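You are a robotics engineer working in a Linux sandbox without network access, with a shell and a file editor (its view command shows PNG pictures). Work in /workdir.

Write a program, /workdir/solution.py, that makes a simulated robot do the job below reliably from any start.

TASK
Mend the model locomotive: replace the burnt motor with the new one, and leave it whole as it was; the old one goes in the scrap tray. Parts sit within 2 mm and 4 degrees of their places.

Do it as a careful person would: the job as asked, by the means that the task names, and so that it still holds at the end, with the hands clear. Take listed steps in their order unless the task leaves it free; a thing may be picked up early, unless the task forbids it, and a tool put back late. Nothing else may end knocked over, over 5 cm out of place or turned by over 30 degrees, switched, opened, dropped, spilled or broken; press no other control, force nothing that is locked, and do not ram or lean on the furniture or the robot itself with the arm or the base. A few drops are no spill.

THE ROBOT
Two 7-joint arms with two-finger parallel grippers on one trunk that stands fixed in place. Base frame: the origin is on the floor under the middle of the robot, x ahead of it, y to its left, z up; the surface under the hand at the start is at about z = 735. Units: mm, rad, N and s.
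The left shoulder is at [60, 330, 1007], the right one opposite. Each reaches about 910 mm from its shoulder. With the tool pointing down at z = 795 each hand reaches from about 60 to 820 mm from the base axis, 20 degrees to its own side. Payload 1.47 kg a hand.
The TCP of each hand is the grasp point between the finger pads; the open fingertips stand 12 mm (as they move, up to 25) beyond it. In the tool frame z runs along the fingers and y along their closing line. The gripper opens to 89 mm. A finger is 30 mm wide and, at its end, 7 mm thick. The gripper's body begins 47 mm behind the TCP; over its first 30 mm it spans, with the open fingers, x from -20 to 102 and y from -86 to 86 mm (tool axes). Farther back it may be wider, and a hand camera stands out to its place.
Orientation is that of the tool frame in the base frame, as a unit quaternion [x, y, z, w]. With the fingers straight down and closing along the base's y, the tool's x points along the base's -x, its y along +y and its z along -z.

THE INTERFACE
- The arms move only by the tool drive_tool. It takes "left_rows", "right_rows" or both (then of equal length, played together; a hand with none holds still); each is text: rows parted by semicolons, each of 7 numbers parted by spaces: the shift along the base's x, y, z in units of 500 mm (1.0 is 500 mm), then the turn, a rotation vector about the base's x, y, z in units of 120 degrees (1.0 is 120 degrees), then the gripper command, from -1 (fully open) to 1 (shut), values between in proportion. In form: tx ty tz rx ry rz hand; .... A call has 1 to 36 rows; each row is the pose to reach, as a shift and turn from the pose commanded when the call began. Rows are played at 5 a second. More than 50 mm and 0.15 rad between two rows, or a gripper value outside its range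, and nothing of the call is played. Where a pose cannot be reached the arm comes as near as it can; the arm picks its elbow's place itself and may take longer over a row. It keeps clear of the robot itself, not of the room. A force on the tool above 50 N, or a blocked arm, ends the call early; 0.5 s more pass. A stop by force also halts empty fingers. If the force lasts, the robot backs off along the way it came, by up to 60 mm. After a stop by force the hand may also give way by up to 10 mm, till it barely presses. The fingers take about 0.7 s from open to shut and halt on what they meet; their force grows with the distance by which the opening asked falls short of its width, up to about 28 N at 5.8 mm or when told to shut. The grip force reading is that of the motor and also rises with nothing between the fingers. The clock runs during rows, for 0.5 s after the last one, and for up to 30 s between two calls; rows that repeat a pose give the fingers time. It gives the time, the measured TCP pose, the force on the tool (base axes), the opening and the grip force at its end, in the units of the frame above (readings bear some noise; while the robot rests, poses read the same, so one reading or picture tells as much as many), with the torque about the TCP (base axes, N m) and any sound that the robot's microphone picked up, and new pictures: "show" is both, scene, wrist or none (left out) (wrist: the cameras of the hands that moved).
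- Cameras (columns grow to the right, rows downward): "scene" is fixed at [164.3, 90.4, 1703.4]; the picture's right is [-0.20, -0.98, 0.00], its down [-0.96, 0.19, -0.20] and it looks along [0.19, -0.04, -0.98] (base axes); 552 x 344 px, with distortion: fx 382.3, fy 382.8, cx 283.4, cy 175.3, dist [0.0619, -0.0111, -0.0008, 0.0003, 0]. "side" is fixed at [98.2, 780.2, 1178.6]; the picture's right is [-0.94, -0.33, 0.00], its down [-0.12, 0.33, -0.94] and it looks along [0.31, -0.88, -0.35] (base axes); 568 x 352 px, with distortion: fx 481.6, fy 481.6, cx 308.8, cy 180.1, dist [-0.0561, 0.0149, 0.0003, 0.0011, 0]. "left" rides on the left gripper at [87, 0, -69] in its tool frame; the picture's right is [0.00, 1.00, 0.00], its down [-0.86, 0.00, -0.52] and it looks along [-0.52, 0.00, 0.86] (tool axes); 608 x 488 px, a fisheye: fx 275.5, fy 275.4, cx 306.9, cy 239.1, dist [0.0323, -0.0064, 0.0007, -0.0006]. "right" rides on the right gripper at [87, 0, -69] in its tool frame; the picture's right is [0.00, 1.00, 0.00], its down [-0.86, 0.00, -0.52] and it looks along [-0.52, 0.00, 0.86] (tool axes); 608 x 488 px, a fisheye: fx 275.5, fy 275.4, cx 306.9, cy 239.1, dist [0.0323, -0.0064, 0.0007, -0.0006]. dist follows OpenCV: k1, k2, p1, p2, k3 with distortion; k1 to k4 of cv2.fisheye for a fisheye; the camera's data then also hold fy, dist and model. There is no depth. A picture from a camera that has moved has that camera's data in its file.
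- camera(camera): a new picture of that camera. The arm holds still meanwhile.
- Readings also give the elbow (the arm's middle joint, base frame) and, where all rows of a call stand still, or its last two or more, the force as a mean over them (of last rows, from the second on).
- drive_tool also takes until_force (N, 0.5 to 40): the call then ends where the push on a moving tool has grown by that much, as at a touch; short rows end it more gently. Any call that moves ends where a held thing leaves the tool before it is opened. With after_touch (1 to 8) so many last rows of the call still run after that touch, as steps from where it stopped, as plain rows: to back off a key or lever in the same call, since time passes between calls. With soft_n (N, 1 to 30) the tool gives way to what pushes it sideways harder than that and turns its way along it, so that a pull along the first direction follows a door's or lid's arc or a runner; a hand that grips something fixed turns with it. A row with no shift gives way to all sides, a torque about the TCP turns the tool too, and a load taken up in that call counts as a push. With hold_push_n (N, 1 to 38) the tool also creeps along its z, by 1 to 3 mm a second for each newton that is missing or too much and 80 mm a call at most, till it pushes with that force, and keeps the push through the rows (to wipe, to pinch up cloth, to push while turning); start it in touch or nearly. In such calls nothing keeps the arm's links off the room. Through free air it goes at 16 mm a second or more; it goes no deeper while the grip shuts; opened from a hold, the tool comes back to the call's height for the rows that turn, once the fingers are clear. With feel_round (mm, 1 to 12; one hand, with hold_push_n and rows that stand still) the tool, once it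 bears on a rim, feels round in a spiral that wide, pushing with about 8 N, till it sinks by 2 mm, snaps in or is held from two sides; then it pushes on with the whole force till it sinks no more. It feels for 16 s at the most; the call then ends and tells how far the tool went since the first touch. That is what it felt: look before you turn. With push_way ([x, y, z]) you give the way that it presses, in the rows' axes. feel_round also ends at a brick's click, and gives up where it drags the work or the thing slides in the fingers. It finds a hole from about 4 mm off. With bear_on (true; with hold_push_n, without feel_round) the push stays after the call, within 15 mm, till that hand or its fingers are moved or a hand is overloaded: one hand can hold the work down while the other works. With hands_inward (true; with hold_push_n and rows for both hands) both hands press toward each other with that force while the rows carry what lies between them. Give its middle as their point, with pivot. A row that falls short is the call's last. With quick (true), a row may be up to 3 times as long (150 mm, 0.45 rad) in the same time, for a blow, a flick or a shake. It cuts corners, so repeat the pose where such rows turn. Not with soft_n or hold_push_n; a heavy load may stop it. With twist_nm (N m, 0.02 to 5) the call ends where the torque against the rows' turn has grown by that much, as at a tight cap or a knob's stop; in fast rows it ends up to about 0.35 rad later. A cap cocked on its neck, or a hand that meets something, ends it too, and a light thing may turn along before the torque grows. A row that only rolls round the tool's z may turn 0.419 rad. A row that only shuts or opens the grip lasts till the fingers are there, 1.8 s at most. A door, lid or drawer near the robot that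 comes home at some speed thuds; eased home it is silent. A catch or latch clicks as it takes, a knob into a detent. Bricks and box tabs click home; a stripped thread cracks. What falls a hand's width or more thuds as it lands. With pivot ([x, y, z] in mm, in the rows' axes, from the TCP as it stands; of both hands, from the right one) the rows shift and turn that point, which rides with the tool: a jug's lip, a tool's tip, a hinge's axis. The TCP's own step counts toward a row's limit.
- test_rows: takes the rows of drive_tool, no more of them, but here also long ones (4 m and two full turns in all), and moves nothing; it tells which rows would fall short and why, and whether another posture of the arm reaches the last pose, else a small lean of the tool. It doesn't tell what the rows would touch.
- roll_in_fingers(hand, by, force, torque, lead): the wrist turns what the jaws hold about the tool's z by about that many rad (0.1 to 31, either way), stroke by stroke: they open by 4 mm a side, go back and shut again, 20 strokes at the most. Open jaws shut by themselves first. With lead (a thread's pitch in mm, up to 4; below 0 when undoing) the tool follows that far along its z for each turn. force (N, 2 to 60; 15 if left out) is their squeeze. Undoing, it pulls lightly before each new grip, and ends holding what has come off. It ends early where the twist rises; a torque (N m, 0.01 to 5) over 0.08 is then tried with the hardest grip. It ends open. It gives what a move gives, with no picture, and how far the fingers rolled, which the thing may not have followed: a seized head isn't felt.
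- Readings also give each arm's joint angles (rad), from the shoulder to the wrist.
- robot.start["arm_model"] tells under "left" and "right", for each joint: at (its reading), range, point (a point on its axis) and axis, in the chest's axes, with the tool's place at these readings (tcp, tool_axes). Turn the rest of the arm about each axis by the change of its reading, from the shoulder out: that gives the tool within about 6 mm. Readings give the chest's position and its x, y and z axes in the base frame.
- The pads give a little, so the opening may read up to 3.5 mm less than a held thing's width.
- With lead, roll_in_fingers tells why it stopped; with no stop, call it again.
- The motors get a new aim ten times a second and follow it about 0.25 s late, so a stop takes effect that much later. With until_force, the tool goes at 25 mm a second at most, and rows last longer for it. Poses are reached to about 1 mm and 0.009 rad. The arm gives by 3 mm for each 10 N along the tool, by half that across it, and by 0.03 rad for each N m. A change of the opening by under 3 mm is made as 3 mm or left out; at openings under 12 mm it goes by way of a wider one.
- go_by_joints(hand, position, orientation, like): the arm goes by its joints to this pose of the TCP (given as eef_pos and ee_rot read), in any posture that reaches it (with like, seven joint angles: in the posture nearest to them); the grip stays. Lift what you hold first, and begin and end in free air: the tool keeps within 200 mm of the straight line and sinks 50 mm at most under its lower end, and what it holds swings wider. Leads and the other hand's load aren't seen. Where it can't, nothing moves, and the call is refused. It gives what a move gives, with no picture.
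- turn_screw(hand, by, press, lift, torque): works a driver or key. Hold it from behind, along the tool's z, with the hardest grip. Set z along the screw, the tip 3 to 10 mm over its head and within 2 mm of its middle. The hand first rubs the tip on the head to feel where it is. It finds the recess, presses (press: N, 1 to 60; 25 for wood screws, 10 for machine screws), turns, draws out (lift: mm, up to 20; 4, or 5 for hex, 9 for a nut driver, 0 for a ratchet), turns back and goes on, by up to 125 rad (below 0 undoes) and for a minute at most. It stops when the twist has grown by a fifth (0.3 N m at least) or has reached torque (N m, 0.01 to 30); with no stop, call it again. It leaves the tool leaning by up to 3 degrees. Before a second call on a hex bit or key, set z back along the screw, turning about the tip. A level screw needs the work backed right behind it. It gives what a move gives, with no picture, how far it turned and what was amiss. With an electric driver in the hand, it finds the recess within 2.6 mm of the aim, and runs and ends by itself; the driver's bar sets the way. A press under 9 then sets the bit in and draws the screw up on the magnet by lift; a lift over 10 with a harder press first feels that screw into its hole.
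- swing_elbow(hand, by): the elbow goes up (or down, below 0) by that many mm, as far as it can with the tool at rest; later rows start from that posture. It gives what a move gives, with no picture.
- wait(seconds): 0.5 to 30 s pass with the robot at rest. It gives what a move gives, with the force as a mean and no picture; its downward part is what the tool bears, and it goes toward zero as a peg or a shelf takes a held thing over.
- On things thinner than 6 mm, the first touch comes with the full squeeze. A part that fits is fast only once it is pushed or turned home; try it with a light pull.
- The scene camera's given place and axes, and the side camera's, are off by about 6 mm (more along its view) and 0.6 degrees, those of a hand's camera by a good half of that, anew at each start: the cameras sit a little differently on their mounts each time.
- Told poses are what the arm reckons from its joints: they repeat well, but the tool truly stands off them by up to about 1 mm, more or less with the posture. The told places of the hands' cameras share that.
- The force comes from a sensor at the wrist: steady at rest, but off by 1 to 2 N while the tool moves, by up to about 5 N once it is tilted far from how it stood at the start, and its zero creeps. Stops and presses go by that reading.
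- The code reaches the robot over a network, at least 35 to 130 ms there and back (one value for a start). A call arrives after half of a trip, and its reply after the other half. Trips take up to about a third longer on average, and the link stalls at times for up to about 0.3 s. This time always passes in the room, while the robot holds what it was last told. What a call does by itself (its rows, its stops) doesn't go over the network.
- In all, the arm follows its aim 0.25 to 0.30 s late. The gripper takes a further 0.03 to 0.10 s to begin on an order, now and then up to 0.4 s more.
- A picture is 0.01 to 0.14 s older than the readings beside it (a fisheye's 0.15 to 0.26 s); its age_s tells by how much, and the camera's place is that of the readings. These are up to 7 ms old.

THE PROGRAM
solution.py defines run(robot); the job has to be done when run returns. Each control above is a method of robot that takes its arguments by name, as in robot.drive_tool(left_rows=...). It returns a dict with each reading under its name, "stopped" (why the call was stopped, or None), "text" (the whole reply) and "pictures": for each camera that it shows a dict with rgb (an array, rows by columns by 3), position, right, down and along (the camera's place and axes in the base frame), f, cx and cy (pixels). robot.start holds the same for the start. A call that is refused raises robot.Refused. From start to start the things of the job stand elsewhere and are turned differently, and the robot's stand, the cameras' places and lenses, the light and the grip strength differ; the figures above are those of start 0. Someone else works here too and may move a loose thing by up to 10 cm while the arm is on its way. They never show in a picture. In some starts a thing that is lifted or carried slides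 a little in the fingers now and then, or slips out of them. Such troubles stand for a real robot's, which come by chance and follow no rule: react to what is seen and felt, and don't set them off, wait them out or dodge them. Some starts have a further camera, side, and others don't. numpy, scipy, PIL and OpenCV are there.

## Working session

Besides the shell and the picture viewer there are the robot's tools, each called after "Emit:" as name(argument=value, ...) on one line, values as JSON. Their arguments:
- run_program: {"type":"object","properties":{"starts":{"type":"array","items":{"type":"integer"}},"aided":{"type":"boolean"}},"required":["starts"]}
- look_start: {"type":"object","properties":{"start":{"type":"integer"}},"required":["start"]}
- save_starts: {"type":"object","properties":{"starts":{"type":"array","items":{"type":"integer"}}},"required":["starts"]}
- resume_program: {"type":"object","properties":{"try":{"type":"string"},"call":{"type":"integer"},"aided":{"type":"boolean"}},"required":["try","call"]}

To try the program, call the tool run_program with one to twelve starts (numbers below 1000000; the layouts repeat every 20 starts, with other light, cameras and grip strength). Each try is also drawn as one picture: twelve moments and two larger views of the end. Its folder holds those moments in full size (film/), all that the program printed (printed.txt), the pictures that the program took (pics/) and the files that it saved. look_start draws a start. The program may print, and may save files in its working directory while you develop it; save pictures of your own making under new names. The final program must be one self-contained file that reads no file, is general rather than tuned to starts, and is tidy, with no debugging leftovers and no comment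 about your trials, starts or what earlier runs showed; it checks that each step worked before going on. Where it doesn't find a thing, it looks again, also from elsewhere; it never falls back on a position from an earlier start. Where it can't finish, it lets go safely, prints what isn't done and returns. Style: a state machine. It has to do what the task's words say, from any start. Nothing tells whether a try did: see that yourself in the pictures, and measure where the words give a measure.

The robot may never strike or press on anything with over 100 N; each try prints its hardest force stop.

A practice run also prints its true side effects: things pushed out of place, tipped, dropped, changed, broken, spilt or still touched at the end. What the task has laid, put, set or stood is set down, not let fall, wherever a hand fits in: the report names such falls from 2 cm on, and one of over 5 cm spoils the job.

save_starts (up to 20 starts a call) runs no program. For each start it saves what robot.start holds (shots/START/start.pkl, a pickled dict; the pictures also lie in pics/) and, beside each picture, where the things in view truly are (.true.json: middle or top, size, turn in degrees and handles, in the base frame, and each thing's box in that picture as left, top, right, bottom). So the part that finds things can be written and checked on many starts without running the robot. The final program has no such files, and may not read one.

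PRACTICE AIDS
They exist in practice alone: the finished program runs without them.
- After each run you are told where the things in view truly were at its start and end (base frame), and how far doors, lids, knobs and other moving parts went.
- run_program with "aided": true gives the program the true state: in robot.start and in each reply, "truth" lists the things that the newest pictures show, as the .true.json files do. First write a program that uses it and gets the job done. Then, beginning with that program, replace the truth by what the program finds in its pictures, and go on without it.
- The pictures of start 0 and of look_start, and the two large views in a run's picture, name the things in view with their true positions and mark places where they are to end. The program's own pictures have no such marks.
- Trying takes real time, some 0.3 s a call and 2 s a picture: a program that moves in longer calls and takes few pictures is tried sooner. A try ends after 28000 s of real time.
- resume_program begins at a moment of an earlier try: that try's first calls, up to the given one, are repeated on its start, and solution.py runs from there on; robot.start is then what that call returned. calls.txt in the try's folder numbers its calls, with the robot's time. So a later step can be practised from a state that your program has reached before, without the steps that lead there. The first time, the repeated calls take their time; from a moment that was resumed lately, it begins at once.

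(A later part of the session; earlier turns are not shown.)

View /workdir/m.png

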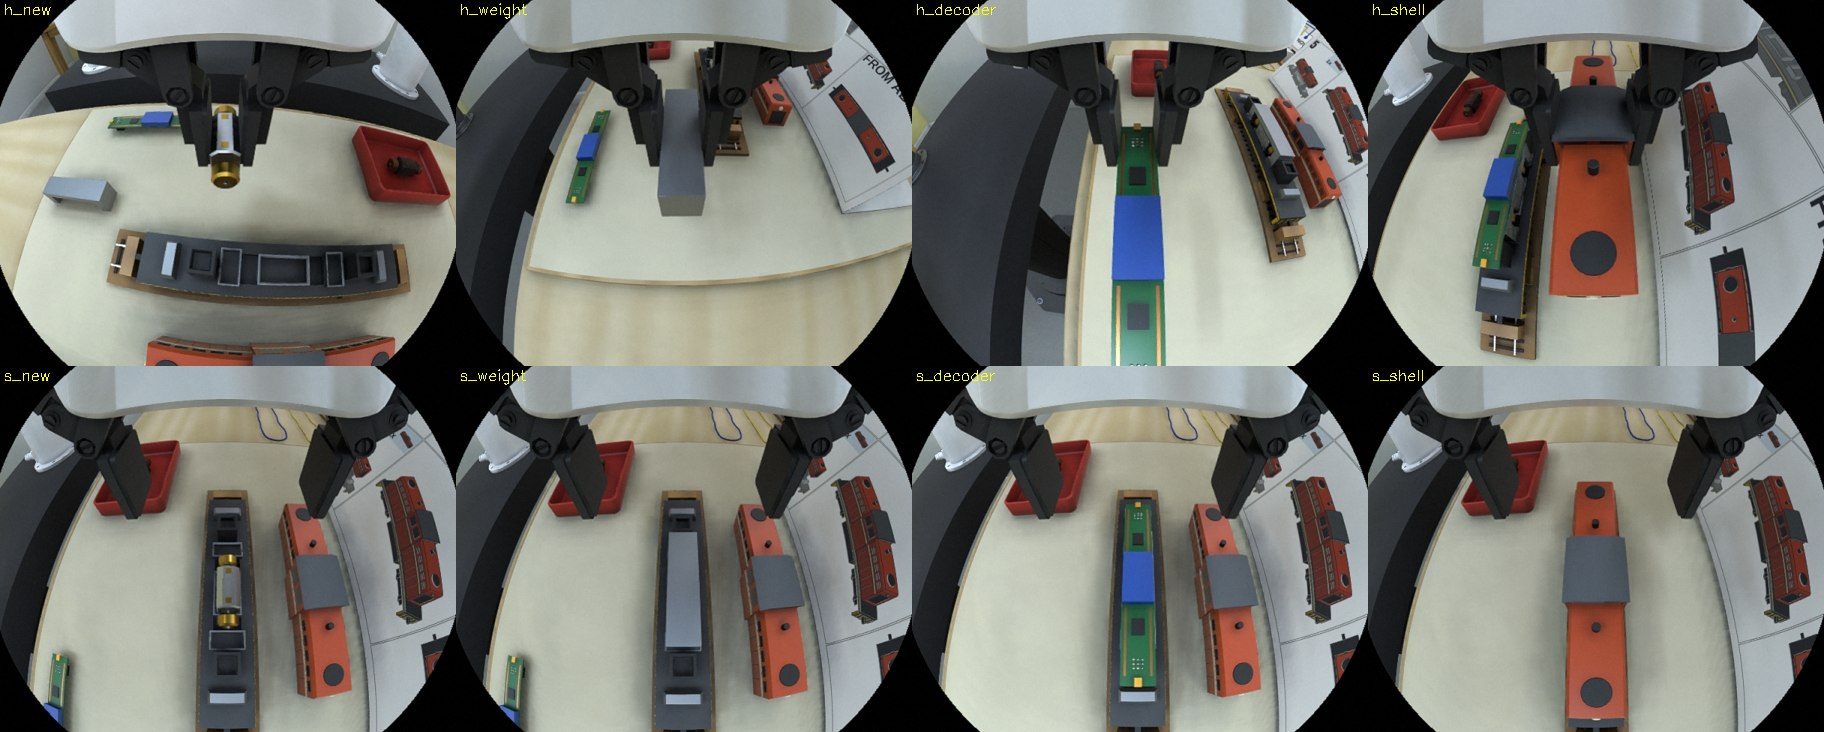

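```bash
cd /workdir; ls; echo ------; cat base.py; echo ------; cat geo.py; echo ------; cat core.py
```

```text
base.py
core.py
e1.py
e2.py
e3.py
e4.py
e5.py
e6.py
e7.py
e8.py
e9.py
f1.py
f2.py
f3.py
f4.py
f5.py
geo.py
m.png
m2.png
m_cha.png
m_dec.png
m_mot.png
m_wei.png
mont.py
ov.py
ov0.png
ov1.png
pics
runs
shots
solution.py
start0
------
import numpy as np, cv2, pickle
from scipy.spatial.transform import Rotation as Rot
DOWN = Rot.from_quat([0,1,0,0])
def ori(yaw=0, pitch=0, roll=0):
    return Rot.from_euler('z',yaw,degrees=True)*Rot.from_euler('y',-pitch,degrees=True)*Rot.from_euler('x',roll,degrees=True)*DOWN
def gcmd(w): return float(np.clip(1-2*w/89.0,-1,1))
class Arm:
    v=True
    def __init__(s,robot,name,grip=None):
        s.r=robot; s.n=name; st=robot.start
        s.p=np.array(st[name+'_eef_pos'],float); s.R=Rot.from_quat(st[name+'_ee_rot']); s.g=-1 if grip is None else grip; s.last=st
    def go(s,p=None,R=None,g=None,step=40,rstep=0.13,hold=0,**kw):
        p=s.p if p is None else np.array(p,float); R=s.R if R is None else R; g=s.g if g is None else g
        d=p-s.p; rv=(R*s.R.inv()).as_rotvec()
        n=max(1,int(np.ceil(max(np.linalg.norm(d)/step,np.linalg.norm(rv)/rstep))))
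        rows=[np.r_[d*k/n/500,rv*k/n/np.radians(120),g] for k in range(1,n+1)]
        rows+= [rows[-1]]*hold
        o=s.r.drive_tool(**{s.n+'_rows':';'.join(' '.join('%.6f'%v for v in r) for r in rows)},**kw)
        s.g=g; s.last=o
        if o['stopped'] or 'soft_n' in kw or 'hold_push_n' in kw:
            s.p=np.array(o[s.n+'_eef_pos'],float); s.R=Rot.from_quat(o[s.n+'_ee_rot'])
        else: s.p=p; s.R=R
        if s.v: print(s.n[0],o[s.n+'_eef_pos'],'F',o[s.n+'_wrist_force'],'T',o[s.n+'_ft_torque'],'w',o[s.n+'_gripper_width'],o[s.n+'_finger_force'],'STOP' if o['stopped'] else '', *[l for l in o['text'].split('\n') if 'heard' in l or 'reach' in l])
        return o
    def pic(s,name,cam=None):
        cam=cam or s.n
        o=s.r.camera(camera=cam); pc=o['pictures'][cam]
        pickle.dump(dict(pic=pc,pos=s.last[s.n+'_eef_pos'],rot=s.last[s.n+'_ee_rot'],truth=o.get('truth')),open(name+'.pkl','wb'))
        cv2.imwrite(name+'.png',pc['rgb'][:,:,::-1])
        return o
def find(truth,name):
    def walk(t):
        if isinstance(t,dict):
            if t.get('name')==name and 'centre' in t: yield t
            else:
                for v in t.values(): yield from walk(v)
        elif isinstance(t,list):
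            for v in t: yield from walk(v)
    return next(walk(truth),None)

def T(o,*names):
    print('  ',[(t['name'],t['centre'],t['size'],t['yaw'],t['tilt'],t['foot_top_z']) for t in o.get('truth',[]) if 'centre' in t and 'size' in t and any(n in t['name'] for n in names)])
------
import numpy as np, cv2, pickle
def proj(pc,P):
    P=np.asarray(P,float); d=P-np.array(pc['position'])
    x=d@np.array(pc['right']); y=d@np.array(pc['down']); z=d@np.array(pc['along']); k=pc['dist']
    if pc['model']=='fisheye':
        r=np.hypot(x,y)+1e-9; t=np.arctan2(r,z); t2=t*t
        s=t*(1+t2*(k[0]+t2*(k[1]+t2*(k[2]+t2*k[3]))))/r; u,v=x*s,y*s
    else:
        a,b=x/z,y/z; r2=a*a+b*b; s=1+r2*(k[0]+r2*(k[1]+r2*k[4]))
        u=a*s+2*k[2]*a*b+k[3]*(r2+2*a*a); v=b*s+k[2]*(r2+2*b*b)+2*k[3]*a*b
    return np.stack([pc['cx']+pc['f']*u,pc['cy']+pc['fy']*v],-1)
def plane(pc,o,eu,ev,ur,vr,res=0.25,grid=10):
    us=np.arange(ur[0],ur[1],res); vs=np.arange(vr[1],vr[0],-res)
    U,V=np.meshgrid(us,vs); P=np.array(o)+U[...,None]*np.array(eu)+V[...,None]*np.array(ev)
    m=proj(pc,P).astype(np.float32)
    im=cv2.remap(pc['rgb'],m[...,0],m[...,1],cv2.INTER_CUBIC)[:,:,::-1].copy()
    im=(255*(im/255.)**0.65).astype(np.uint8)
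    if grid:
        for u in np.arange(np.ceil(ur[0]/grid)*grid,ur[1],grid):
            c=int(round((u-ur[0])/res)); im[::6,c]=(255,255,0); cv2.putText(im,'%d'%u,(c-8,10),0,0.35,(255,0,0),1)
        for v in np.arange(np.ceil(vr[0]/grid)*grid,vr[1],grid):
            r=min(len(vs)-1,int(round((vr[1]-v)/res))); im[r,::6]=(255,255,0); cv2.putText(im,'%d'%v,(0,r+4),0,0.35,(255,0,0),1)
    return im
def load(f): return pickle.load(open(f,'rb'))['pic']
def stack(ims,out):
    W=max(i.shape[1] for i in ims); cv2.imwrite(out,np.vstack([np.pad(i,((0,4),(0,W-i.shape[1]),(0,0))) for i in ims]))
------
import numpy as np, cv2
from scipy.spatial.transform import Rotation as Rot
from scipy.optimize import least_squares
from geo import proj, load, plane, stack
def corrected(pc,c):
    A=np.array([pc['right'],pc['down'],pc['along']]).T
    U,_,Vt=np.linalg.svd(A); A=U@Vt
    q=dict(pc); q['position']=np.array(pc['position'])+A@c[:3]; B=A@Rot.from_rotvec(c[3:6]/100).as_matrix()
    q['right'],q['down'],q['along']=B.T
    return q
def rect(a0,a1,b0,b1,z):
    P=[(a0,b0,z),(a1,b0,z),(a1,b1,z),(a0,b1,z)]; return [(P[i],P[(i+1)%4]) for i in range(4)]
def circ(a,b,z,r,n=16):
    t=np.linspace(0,2*np.pi,n+1); r=r/np.cos(np.pi/n); P=np.c_[a+r*np.cos(t),b+r*np.sin(t),z+0*t]; return [(P[i],P[i+1]) for i in range(n)]
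def samples(edges,ns):
    P=[];D=[]
    for (a,b),n in zip(edges,ns):
        a=np.array(a,float);b=np.array(b,float); t=(np.arange(n)+.5)/n
        P.append(a+t[:,None]*(b-a)); D.append(np.tile((b-a)/np.linalg.norm(b-a),(n,1)))
    return np.vstack(P),np.vstack(D)
def hidden(eye,P,boxes):
    h=np.zeros(len(P),bool); d=eye-P; d=np.where(abs(d)<1e-9,1e-9,d)
    for b in boxes:
        b=np.array(b,float).reshape(3,2); lo=b[:,0]+.25; hi=b[:,1]-.25
        t0=(lo-P)/d; t1=(hi-P)/d
        h|=np.maximum(np.minimum(t0,t1).max(1),0)<np.minimum(np.maximum(t0,t1).min(1),1)
    return h
def measure(pc,P,D,rng):
    if 'img' not in pc: pc['img']=cv2.GaussianBlur(pc['rgb'].astype(np.float32),(0,0),0.6)
    p=proj(pc,P); t=proj(pc,P+D*.5)-p; t/=np.linalg.norm(t,axis=1)[:,None]+1e-9; n=t[:,::-1]*[1,-1]
    s=np.arange(-rng-1,rng+1.01,.25); acc=0
    for a in (-1.5,0,1.5):
        m=(p[:,None]+a*t[:,None]+s[None,:,None]*n[:,None]).astype(np.float32)
        acc=acc+cv2.remap(pc['img'],m[...,0],m[...,1],cv2.INTER_CUBIC)/3
    g=np.linalg.norm(acc[:,4:]-acc[:,:-4],axis=2); s=s[2:-2]
    pk=(g[:,1:-1]>=g[:,:-2])&(g[:,1:-1]>g[:,2:]); sc=np.where(pk,g[:,1:-1]*np.exp(-.5*(s[1:-1]/(rng*.7))**2),0)
    k=sc.argmax(1)+1; i=np.arange(len(P)); a,b,c=g[i,k-1],g[i,k],g[i,k+1]
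    off=s[k]+.25*.5*(a-c)/np.minimum(a-2*b+c,-1e-6)
    ok=(sc.max(1)>4)&(p[:,0]>5)&(p[:,0]<602)&(p[:,1]>5)&(p[:,1]<400)&(np.hypot(p[:,0]-307,p[:,1]-239)<305)
    return p+off[:,None]*n,n,ok,np.clip(b/25,0,1)
def gripper_boxes(w):
    tip=np.interp(w,[0,25,45,60,89],[25,25.3,23.4,21.1,12.1])+3; h=w/2
    B=[(-22,45,-86,86,-100,-45)]
    for s in (1,-1):
        B+= [(-19,19,*sorted((s*(h-1.5),s*(h+13))),tip-50,tip),(-20,21,*sorted((s*(h-3),s*(h+45))),-50,tip-35)]
    return B
def bundle(views,model,dims,free,poses,cal,fixcal=False,ranges=(8,5,3,2,1.5),draw=None):
    """views: (pic,pos,rot,width,pose index); poses: [x,y,z,yaw]"""
    ns=[max(1,int(np.linalg.norm(np.subtract(b,a))/2)) for a,b in model(dims)[0]]
    x=np.r_[[dims[k] for k in free],np.ravel(poses),cal,np.zeros(3*len(views))]; x0=x.copy(); nf=len(free); npo=4*len(poses)
    def unpack(x): return {**dims,**dict(zip(free,x[:nf]))},x[nf:nf+npo].reshape(-1,4),x[nf+npo:nf+npo+6],x[nf+npo+6:].reshape(-1,3)
    for rng in ranges:
        d,ps,c,sh=unpack(x); E,B=model(d); P,D=samples(E,ns); obs=[]
        for j,(pc,pos,rot,w,k) in enumerate(views):
            q=corrected(pc,c); R=Rot.from_euler('z',ps[k,3],degrees=True); t=ps[k,:3]+sh[j]; W=R.apply(P)+t
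            vis=~hidden(R.inv().apply(q['position']-t),P,B); Ti=Rot.from_quat(rot).inv()
            vis&=~hidden(Ti.apply(q['position']-pos),Ti.apply(W-pos),gripper_boxes(w))
            m,n,ok,wt=measure(q,W,R.apply(D),rng); ok&=vis; obs.append((ok,m[ok],n[ok],wt[ok],vis))
        def res(x):
            d,ps,c,sh=unpack(x); P,_=samples(model(d)[0],ns); r=[]
            for j,((pc,pos,rot,w,k),(ok,m,n,wt,_)) in enumerate(zip(views,obs)):
                W=Rot.from_euler('z',ps[k,3],degrees=True).apply(P[ok])+ps[k,:3]+sh[j]
                r.append(((proj(corrected(pc,c),W)-m)*n).sum(1)*wt)
            return np.concatenate(r)
        pw=np.r_[np.full(nf,.15),np.tile([.01,.01,30,.05],len(poses)),np.full(6,100 if fixcal else .1),np.full(3*len(views),3 if fixcal else 6)]
        sq=lambda r:np.sign(r)*np.sqrt(np.log1p((r/(rng*.25))**2))*rng*.25
        x=least_squares(lambda x:np.r_[sq(res(x)),(x-x0)*pw],x,max_nfev=8).x
    d,ps,c,sh=unpack(x); r=res(x); print('rms',np.sqrt(np.mean(r**2)).round(3),'n',len(r)); print({k:round(float(d[k]),2) for k in free}); print(ps.round(2).tolist(),'cal',c.round(2).tolist()); print('shift',sh.round(1).tolist())
    if draw:
        ims=[]; P,_=samples(model(d)[0],ns)
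        for j,((pc,pos,rot,w,k),o) in enumerate(zip(views,obs)):
            p=proj(corrected(pc,c),Rot.from_euler('z',ps[k,3],degrees=True).apply(P)+ps[k,:3]+sh[j]); S=3
            im=cv2.resize((255*(pc['rgb'][:,:,::-1]/255)**.7).astype(np.uint8),None,fx=S,fy=S,interpolation=cv2.INTER_CUBIC); p=(p+.5)*S-.5
            for a,ok,v in zip(p,o[0],o[4]):
                if v: cv2.circle(im,(int(a[0]*16),int(a[1]*16)),16,(0,255,0) if ok else (0,0,255),-1,shift=4)
            lo=np.maximum(p[o[0]].min(0)-20,0).astype(int); hi=(p[o[0]].max(0)+20).astype(int); im=im[lo[1]:hi[1],lo[0]:hi[0]]
            ims.append(np.rot90(im).copy() if im.shape[0]>im.shape[1] else im)
        stack([ims[i] for i in draw],'m.png')
    return d,ps,c
import pickle
def V(f,w,k=0):
    d=pickle.load(open('runs/'+f+'.pkl','rb')); return (d['pic'],np.array(d['pos']),d['rot'],w,k)
```

```bash
cd /workdir; cat e8.py; echo ------; cat e9.py; echo ------; cat f4.py; echo ------; cat f5.py; echo -----; cat f2.py; echo; cat f1.py
```

```text
Y=ori(-270); RL=ori(0,0,-48); zl=RL.apply([0,0,1])
def pull(A,n=30):
    log=[]; peak=0
    for k in range(n):
        o=A.go(A.p+[0,0,0.8],hold=1); h=[l for l in o['text'].split('\n') if 'heard' in l]; f=-o['right_wrist_force'][2]
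        log.append(f); log+=h; peak=max(peak,f)
        if h or (peak>4 and f<1.5): break
    print('pull',log)
def spic(A,name):
    A.last=A.r.wait(seconds=0.8); return A.pic(name)
def put(A,x,y,z0,w,name):
    A.go([A.p[0],A.p[1],860]); spic(A,'h_'+name); A.go([x,y,860]); A.go([x,y,z0+8]); o=A.go([x,y,z0-8],until_force=3,step=3)
    A.go(g=gcmd(w),hold=2); A.go([x,y,850])
def press(L,c,dy,z,n):
    tip=np.array([c[0],c[1]+dy,z+5]); L.go(tip-24.5*zl+[0,0,25],RL);L.go(tip-24.5*zl+[0,0,5],RL); L.go(tip-24.5*zl+[0,0,-10],until_force=3,step=3);L.go(hold=4,hold_push_n=n,push_way=[0,0,-1])
def away(L): L.go(L.p+[0,0,15]); L.go(L.p+[0,150,100])
def views(A,p,name,z=0):
    k=0
    for yaw,pit,off,dz in [(-270,0,70,50),(-270,0,20,45),(-270,0,-30,35),(-180,0,70,70),(-90,0,50,50),(0,0,60,45),(0,0,0,35),(-45,15,-10,40)]:
        d=-ori(yaw).apply([1,0,0]); q=np.r_[p[0]+d[0]*off,p[1]+d[1]*off,z+dz]
        if abs((ori(yaw)*A.R.inv()).magnitude())>1: A.go([A.p[0],A.p[1],870]); A.go([q[0],q[1],870],ori(yaw))
        A.go(q,ori(yaw,pit),g=-1); spic(A,'%s%d'%(name,k)); k+=1
    A.go([A.p[0],A.p[1],870],ori(-100)); A.go(R=ori(-200)); A.go(R=Y)
def run(robot):
    c=np.array([450,14.3,769]); L=Arm(robot,'left'); A=Arm(robot,'right'); A.v=L.v=False
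    L.go([450,300,900],RL,g=1); A.go([420,-100,950],ori(-135)); A.go([c[0],c[1]+60,850],Y,g=gcmd(55)); A.go([c[0],c[1]+60,800]); A.go(g=1,hold=2)
    press(L,c,91.5,769,18); pull(A); away(L); put(A,520,c[1]+60,775.4,50,'shell')
    views(A,c,'vdec',801)
    c[:2]=np.array(find(A.pic('t')['truth'],'locomotive chassis')['centre'][:2])+[0,-.7]
    A.go([c[0],c[1]+58,850],g=gcmd(34)); A.go([c[0],c[1]+58,814.7]); A.go(g=1,hold=2); spic(A,'g_dec')
    press(L,c,91.5,769,18); pull(A); away(L); put(A,300,-60,775.6,34,'dec')
    views(A,c,'vwei',792)
    A.go([c[0],c[1],850],g=gcmd(36)); A.go([c[0],c[1],803]); A.go(g=1,hold=2); spic(A,'g_wei'); put(A,400,-180,778,36,'wei')
    views(A,c,'vbur',788)
    A.go([c[0],c[1],850],g=gcmd(32)); A.go([c[0],c[1],799]); A.go(g=1,hold=2); spic(A,'g_bur')
    press(L,c,49,788,22); pull(A); away(L); put(A,335,180,782,32,'bur')
    views(A,c,'vcha',788); views(A,[389,-29.7],'vmot',790); views(A,[400,-180],'vweib',780); views(A,[300,-118],'vdecb',775)
    T(A.pic('t'),'motor','chassis','shell','decoder','weight')
------
Y=ori(-270.1)
def spic(A,name):
    A.last=A.r.wait(seconds=0.8); return A.pic(name)
def heard(o): return [l for l in o['text'].split('\n') if 'heard' in l]
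def seat(A,x,y,z,w,name,ztop,cy,lim):
    A.go([A.p[0],A.p[1],z+45]); spic(A,'h_'+name); A.go([x,y,z+45],Y); A.go([x,y,z+9],hold=2)
    for i in range(2):
        e=np.array([x,y,z+9])-A.last['right_eef_pos']; A.go(A.p+e,hold=2)
    print(name,'err',(np.array([x,y,z+9])-A.last['right_eef_pos']).round(1)); log=[]
    for k in range(22):
        o=A.go(A.p+[0,0,-.8],hold=1); log.append((round(o['right_eef_pos'][2]-z,1),o['right_wrist_force'][2],*heard(o)))
        if o['right_wrist_force'][2]>lim: break
    print(log[6:],o['right_wrist_force']); T(A.pic('t'),name)
    A.go(np.array(o['right_eef_pos'])); A.go(g=gcmd(w),hold=2); A.go([x,y,ztop+40]); A.go([x,cy,ztop+40],g=1,hold=3)
    A.go([x,cy,ztop+20],until_force=2,step=3); log=[]
    for k in range(14):
        o=A.go(A.p+[0,0,-.8],hold=1); log.append((round(o['right_eef_pos'][2]-24.5-ztop,1),o['right_wrist_force'][2],*heard(o)))
        if o['right_wrist_force'][2]>(30 if name!='weight' else 5): break
    print(log); A.go([x,cy,860]); A.go([x,cy+30,850],g=-1); o=spic(A,'s_'+name); T(o,name,'chassis')
def pick(A,x,y,z,w,yaw=-270):
    A.go([A.p[0],A.p[1],860]); A.go([x,y,860],ori(yaw),g=gcmd(w)); A.go([x,y,z],hold=2); A.go(g=1,hold=2)
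def run(robot):
    c=np.array([449.65,12.43]); A=Arm(robot,'right'); A.v=False
    pick(A,389.2,-30.7,774,34,-174.8); spic(A,'g_new'); seat(A,c[0],c[1],795,26,'new',785,c[1],3)
    pick(A,400.6,-179.7,778,36); seat(A,c[0],c[1],803,34,'weight',792,c[1],3)
    pick(A,299.5,-117.9+58,771.5,34); seat(A,c[0],c[1]+58,810.5,32,'decoder',801,c[1],2)
    pick(A,520.8,14.2,783,55); seat(A,c[0],c[1],808,50,'shell',812,c[1],3)
------
from core import *
import sys,glob
exec(open('f1.py').read().split('dims=')[0])
dims={'L': 83.0, 'W': 15.3, 'H': 36.1, 'h': 33.9, 'w2': 13.65, 'cl': 21.25, 'cw': 18.55, 'ce': 40.7, 'ct': 43.5, 'fx': 68.3, 'fr': 8.0, 'fh': 0.3, 'DL': 98.8, 'DW': 18.55, 's0': 19.3, 's1': 23.0, 'kl': 19.2, 'kw': 18.1}
R=sys.argv[1]; p0=[float(sys.argv[2]),float(sys.argv[3]),769,90]
views=[V(R+'/w%d'%k,89) for k in range(13)]
d,ps,c=bundle(views,shell,dims,[],[p0],np.zeros(6),ranges=(14,10,8,5,3))
d,ps,c=bundle(views,shell,dims,list(dims),ps,c,ranges=(2,1.5,1.5))
bundle(views,shell,d,[],ps,c,fixcal=True,ranges=(4,2,1.5))
bundle([V(R+'/q%d'%k,89) for k in range(13)],shell,d,[],ps,c,fixcal=True,ranges=(8,4,2,1.5))
------
from core import *
from f2 import chassis
import sys
cal=np.array([0.05,3.9,2.55,.25,-.05,.31])
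def G(d,s): return [d[k] for k in s.split()]
def dec(d):
    L,W,z,bl,bw,bz,c0,c1,cw,cz,t0,t1,ta,tb,l0,l1,lw,lz=G(d,'L W z bl bw bz c0 c1 cw cz t0 t1 ta tb l0 l1 lw lz')
    E=rect(-L,L,-W,W,z)+rect(-bl,bl,-bw,bw,bz); B=[(-bl,bl,-bw,bw,z-1,bz),(-L,L,-W,W,z-1.6,z)]
    for s in (1,-1):
        E+=rect(s*c0,s*c1,-cw,cw,cz)+rect(s*l0,s*l1,-lw,lw,lz)+[((s*bl,-bw,z),(s*bl,bw,z))]
        for t in (1,-1): E+=[((s*t0,t*b,z),(s*t1,t*b,z)) for b in (ta,tb)]
    return E,B
def wei(d):
    L,W,H,h,l=G(d,'L W H h l'); E=rect(-L,L,-W,W,H); B=[(-L,L,-W,W,h,H)]
    for s in (1,-1):
        B+=[(*sorted((s*l,s*L)),-W,W,0,H)]; E+=[((-l,s*W,h),(l,s*W,h))]
        for t in (1,-1): E+=[((s*a,t*W,0),(s*a,t*W,b)) for a,b in ((L,H),(l,h))]
    return E,B
def circx(a,z,r,n=12):
    t=np.linspace(0,2*np.pi,n+1); r=r/np.cos(np.pi/n); P=np.c_[a+0*t,r*np.cos(t),z+r*np.sin(t)]; return [(P[i],P[i+1]) for i in range(n)]
def mot(d):
    L,W,H,w,h,f0,f1,r,z,p0,p1,pw=G(d,'L W H w h f0 f1 r z p0 p1 pw')
    E=rect(-L,L,-w,w,H); B=[(-L,L,-W,W,0,h),(-L,L,-w,w,0,H),(-L,L,-(w+W)/2,(w+W)/2,0,(h+H)/2)]
    for s in (1,-1):
        E+=rect(s*p0,s*p1,-pw,pw,H)+circx(s*f0,z,r)+circx(s*f1,z,r)+[((-L,s*W,h),(L,s*W,h)),((-L,s*W,0),(L,s*W,0))]
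        for t in (1,-1): E+=[((s*L,t*W,0),(s*L,t*W,h)),((s*L,t*W,h),(s*L,t*w,H))]
        for a in (.35,.785,1.22): B+=[(*sorted((s*f0,s*f1)),-r*np.cos(a),r*np.cos(a),z-r*np.sin(a),z+r*np.sin(a))]
    return E,B
w=sys.argv[1]
if w=='cha': m,dims,n,p=chassis,dict(DL=98.6,DW=18.4,ma=17.7,mb=10.3,mz=3,mt=1.7,w0=29,w1=42.7,wb=12.3,wz=5,wt=1.4,t0=44.5,t1=60.5,tb=8,tz=19.3,tt=2,e0=72.3,e1=79,eb=11,ez=8),'vcha',[450,12.3,769,90]
if w=='dec': m,dims,n,p=dec,dict(L=66,W=10,z=11,bl=17,bw=9.5,bz=18,c0=26,c1=36,cw=4,cz=12.3,t0=19,t1=61,ta=6.7,tb=8.5,l0=62,l1=67,lw=2,lz=13,),'vdecb',[299,-117.7,744,90]
if w=='wei': m,dims,n,p=wei,dict(L=41,W=10.5,H=23,h=16.5,l=31),'vweib',[401,-179.7,744,90]
if w=='mot': m,dims,n,p=mot,dict(L=15,W=8,H=20,w=4.3,h=15.5,f0=18,f1=25.5,r=7,z=11,p0=9,p1=13,pw=2),'vmot',[389,-30.5,744,5]
views=[V('012_start0/%s%d'%(n,k),89) for k in range(8)]
d,ps,c=bundle(views,m,dims,[],[p],cal,fixcal=True,ranges=(4,3,3))
d,ps,c=bundle(views,m,dims,list(dims),ps,c,fixcal=True,ranges=(4,3,2,1.5,1.5),draw=[1,2,5,7])
import shutil; shutil.copy('m.png','m_%s.png'%w)
-----
from core import *
def chassis(d):
    g=lambda s:[d[k] for k in s.split()]
    DL,DW=g('DL DW'); E=rect(-DL,DL,-DW,DW,0); B=[]
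    ma,mb,mz,mt=g('ma mb mz mt'); E+=rect(-ma,ma,-mb,mb,mz)+rect(-ma+mt,ma-mt,-mb+mt,mb-mt,mz)
    w0,w1,wb,wz,wt=g('w0 w1 wb wz wt'); t0,t1,tb,tz,tt=g('t0 t1 tb tz tt'); e0,e1,eb,ez=g('e0 e1 eb ez')
    for s in (1,-1):
        E+=rect(s*w0,s*w1,-wb,wb,wz)+rect(s*(w0+wt),s*(w1-wt),-wb+wt,wb-wt,wz)
        E+=rect(s*t0,s*t1,-tb,tb,tz)+rect(s*(t0+tt),s*(t1-tt),-tb+tt,tb-tt,tz)
        E+=rect(s*e0,s*e1,-eb,eb,ez)
        B+=[(*sorted((s*t0,s*t1)),-tb,tb,0,tz),(*sorted((s*e0,s*e1)),-eb,eb,0,ez),(*sorted((s*w0,s*w1)),-wb,wb,0,wz)]
    return E,B
dims=dict(DL=98,DW=18.5,ma=18,mb=10.3,mz=1.5,mt=2,w0=29.5,w1=43,wb=12.3,wz=4,wt=1.5,t0=44.5,t1=60,tb=8,tz=19,tt=2,e0=72,e1=78.5,eb=11,ez=9)
if __name__=='__main__':
  views=[V('010_start0/c1',89),V('010_start0/c2',89),V('010_start0/c3',89),V('010_start0/c4',89),V('010_start0/mot_side',89),V('010_start0/mot_top',89)]
  for v in views: print(v[1],v[2],v[0]['position'],v[0]['age_s'])
  d,ps,c=bundle(views,chassis,dims,[],[[450.5,15.3,769,90]],np.array([-0.15, 3.66, 2.36, 0.42, 0.09, 0.01]),ranges=(10,8,5,3))
  d,ps,c=bundle(views,chassis,dims,list(dims),ps,c,ranges=(4,3,2,1.5),draw=[0,1,2,5])

from core import *
def shell(d):
    L,W,H,h,w2,cl,cw,ce,ct,fx,fr=[d[k] for k in 'L W H h w2 cl cw ce ct fx fr'.split()]
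    E=[];B=[(-L,L,-W,W,0,h),(-L,L,-w2,w2,0,H),(-cl,cl,-cw,cw,ce-1,ce),(-cl,cl,-9,9,ce,ct-.7),(-d['kl'],d['kl'],-d['kw'],d['kw'],0,ce)]
    for s in (1,-1):
        E+=circ(s*fx,0,H+d['fh'],fr)+[((s*L,-w2,H),(s*L,w2,H)),((-cl,s*cw,ce),(cl,s*cw,ce))]
        v=np.linspace(-1,1,7); P=np.c_[s*cl+0*v,v*cw,ct-(ct-ce)*v*v]; E+=[(P[i],P[i+1]) for i in range(6)]
        E+=[((s*d['DL'],-d['DW'],0),(s*d['DL'],d['DW'],0)),((-d['DL'],s*d['DW'],0),(d['DL'],s*d['DW'],0)),((s*L,-W,0),(s*L,W,0))]
        for t in (1,-1):
            E+=[((s*24,t*w2,H),(s*L,t*w2,H)),((s*24,t*W,h),(s*L,t*W,h)),((s*L,t*W,0),(s*L,t*W,h)),((s*22,t*W,0),(s*L,t*W,0))]
            for z in (d['s0'],d['s1']): E+=[((s*22,t*W,z),(s*L,t*W,z)),((0,t*d['kw'],z),(s*18,t*d['kw'],z))]
            E+=[((s*d['kl'],t*d['kw'],0),(s*d['kl'],t*d['kw'],ce-3))]
    return E,B
dims=dict(L=82.5,W=15.3,H=35.8,h=34,w2=13.7,cl=21.2,cw=18.5,ce=40.6,ct=43,fx=68.2,fr=8,fh=.5,DL=99,DW=18.5,s0=19,s1=22.5,kl=19.5,kw=18)
views=[V('003_start0/loco1',89),V('003_start0/loco2',89),V('003_start0/loco3',89),V('003_start0/loco4',89),V('004_start0/sh0',60),V('004_start0/sh1',60),V('005_start0/a1',36),V('006_start0/a1',30)]
d,ps,c=bundle(views,shell,dims,[],[[450,15,769,90]],np.array([0,0,0,0,0,0.]),ranges=(12,8,5,3))
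d,ps,c=bundle(views,shell,dims,list(dims),ps,c,ranges=(2,1.5,1.5,1.2))
```

View /workdir/start0/pics/000_scene.png

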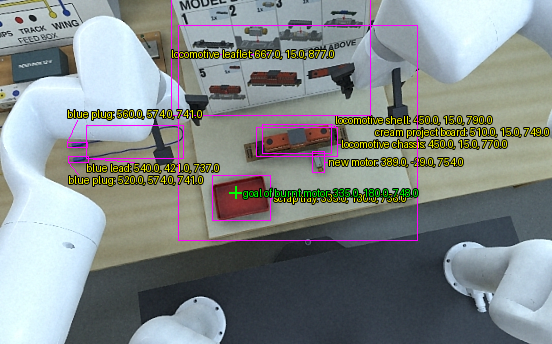

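```bash
cd /workdir; cat mont.py; ls runs; ls runs/011_start0 runs/012_start0 runs/013_start0 | tr '\n' ' '; ls shots/0 shots/0/pics; python3 mont.py m.png 4 1 shots/{0,1,2,3,4,5,6,7,8,9,10,11}/pics/000_scene.png
```

```text
import sys,cv2,numpy as np
# mont.py out cols scale [crop=x0,y0,x1,y1] [rot] files
out=sys.argv[1]; cols=int(sys.argv[2]); sc=float(sys.argv[3]); a=sys.argv[4:]; crop=None; rot=False
if a[0].startswith('crop='): crop=list(map(int,a[0][5:].split(','))); a=a[1:]
if a[0]=='rot': rot=True; a=a[1:]
ims=[]
for f in a:
    im=cv2.imread(f)
    if crop: im=im[crop[1]:crop[3],crop[0]:crop[2]]
    if rot: im=im[::-1,::-1]
    im=cv2.resize(im,None,fx=sc,fy=sc,interpolation=cv2.INTER_CUBIC)
    cv2.putText(im,f.split('/')[-1][:-4],(3,14),0,0.5,(0,255,255),1); ims.append(im)
H=max(i.shape[0] for i in ims); W=max(i.shape[1] for i in ims)
ims=[np.pad(i,((0,H-i.shape[0]),(0,W-i.shape[1]),(0,0))) for i in ims]
while len(ims)%cols: ims.append(ims[0]*0)
cv2.imwrite(out,np.vstack([np.hstack(ims[i:i+cols]) for i in range(0,len(ims),cols)]))
002_start0
003_start0
004_start0
005_start0
006_start0
007_start0
008_start0
009_start0
010_start0
011_start0
011_start9
012_start0
013_start0
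runs/011_start0: calls.txt film film.png pics printed.txt q0.pkl q0.png q1.pkl q1.png q10.pkl q10.png q11.pkl q11.png q12.pkl q12.png q2.pkl q2.png q3.pkl q3.png q4.pkl q4.png q5.pkl q5.png q6.pkl q6.png q7.pkl q7.png q8.pkl q8.png q9.pkl q9.png solution.py w0.pkl w0.png w1.pkl w1.png w10.pkl w10.png w11.pkl w11.png w12.pkl w12.png w2.pkl w2.png w3.pkl w3.png w4.pkl w4.png w5.pkl w5.png w6.pkl w6.png w7.pkl w7.png w8.pkl w8.png w9.pkl w9.png  runs/012_start0: calls.txt film film.png g_bur.pkl g_bur.png g_dec.pkl g_dec.png g_wei.pkl g_wei.png h_bur.pkl h_bur.png h_dec.pkl h_dec.png h_shell.pkl h_shell.png h_wei.pkl h_wei.png pics printed.txt solution.py t.pkl t.png vbur0.pkl vbur0.png vbur1.pkl vbur1.png vbur2.pkl vbur2.png vbur3.pkl vbur3.png vbur4.pkl vbur4.png vbur5.pkl vbur5.png vbur6.pkl vbur6.png vbur7.pkl vbur7.png vcha0.pkl vcha0.png vcha1.pkl vcha1.png vcha2.pkl vcha2.png vcha3.pkl vcha3.png vcha4.pkl vcha4.png vcha5.pkl vcha5.png vcha6.pkl vcha6.png vcha7.pkl vcha7.png vdec0.pkl vdec0.png vdec1.pkl vdec1.png vdec2.pkl vdec2.png vdec3.pkl vdec3.png vdec4.pkl vdec4.png vdec5.pkl vdec5.png vdec6.pkl vdec6.png vdec7.pkl vdec7.png vdecb0.pkl vdecb0.png vdecb1.pkl vdecb1.png vdecb2.pkl vdecb2.png vdecb3.pkl vdecb3.png vdecb4.pkl vdecb4.png vdecb5.pkl vdecb5.png vdecb6.pkl vdecb6.png vdecb7.pkl vdecb7.png vmot0.pkl vmot0.png vmot1.pkl vmot1.png vmot2.pkl vmot2.png vmot3.pkl vmot3.png vmot4.pkl vmot4.png vmot5.pkl vmot5.png vmot6.pkl vmot6.png vmot7.pkl vmot7.png vwei0.pkl vwei0.png vwei1.pkl vwei1.png vwei2.pkl vwei2.png vwei3.pkl vwei3.png vwei4.pkl vwei4.png vwei5.pkl vwei5.png vwei6.pkl vwei6.png vwei7.pkl vwei7.png vweib0.pkl vweib0.png vweib1.pkl vweib1.png vweib2.pkl vweib2.png vweib3.pkl vweib3.png vweib4.pkl vweib4.png vweib5.pkl vweib5.png vweib6.pkl vweib6.png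 vweib7.pkl vweib7.png  runs/013_start0: calls.txt film film.png g_new.pkl g_new.png h_decoder.pkl h_decoder.png h_new.pkl h_new.png h_shell.pkl h_shell.png h_weight.pkl h_weight.png pics printed.txt s_decoder.pkl s_decoder.png s_new.pkl s_new.png s_shell.pkl s_shell.png s_weight.pkl s_weight.png solution.py t.pkl t.png shots/0:
pics
start.pkl

shots/0/pics:
000_left.json
000_left.png
000_left.true.json
000_right.json
000_right.png
000_right.true.json
000_scene.json
000_scene.png
000_scene.true.json
000_side.json
000_side.png
000_side.true.json
```

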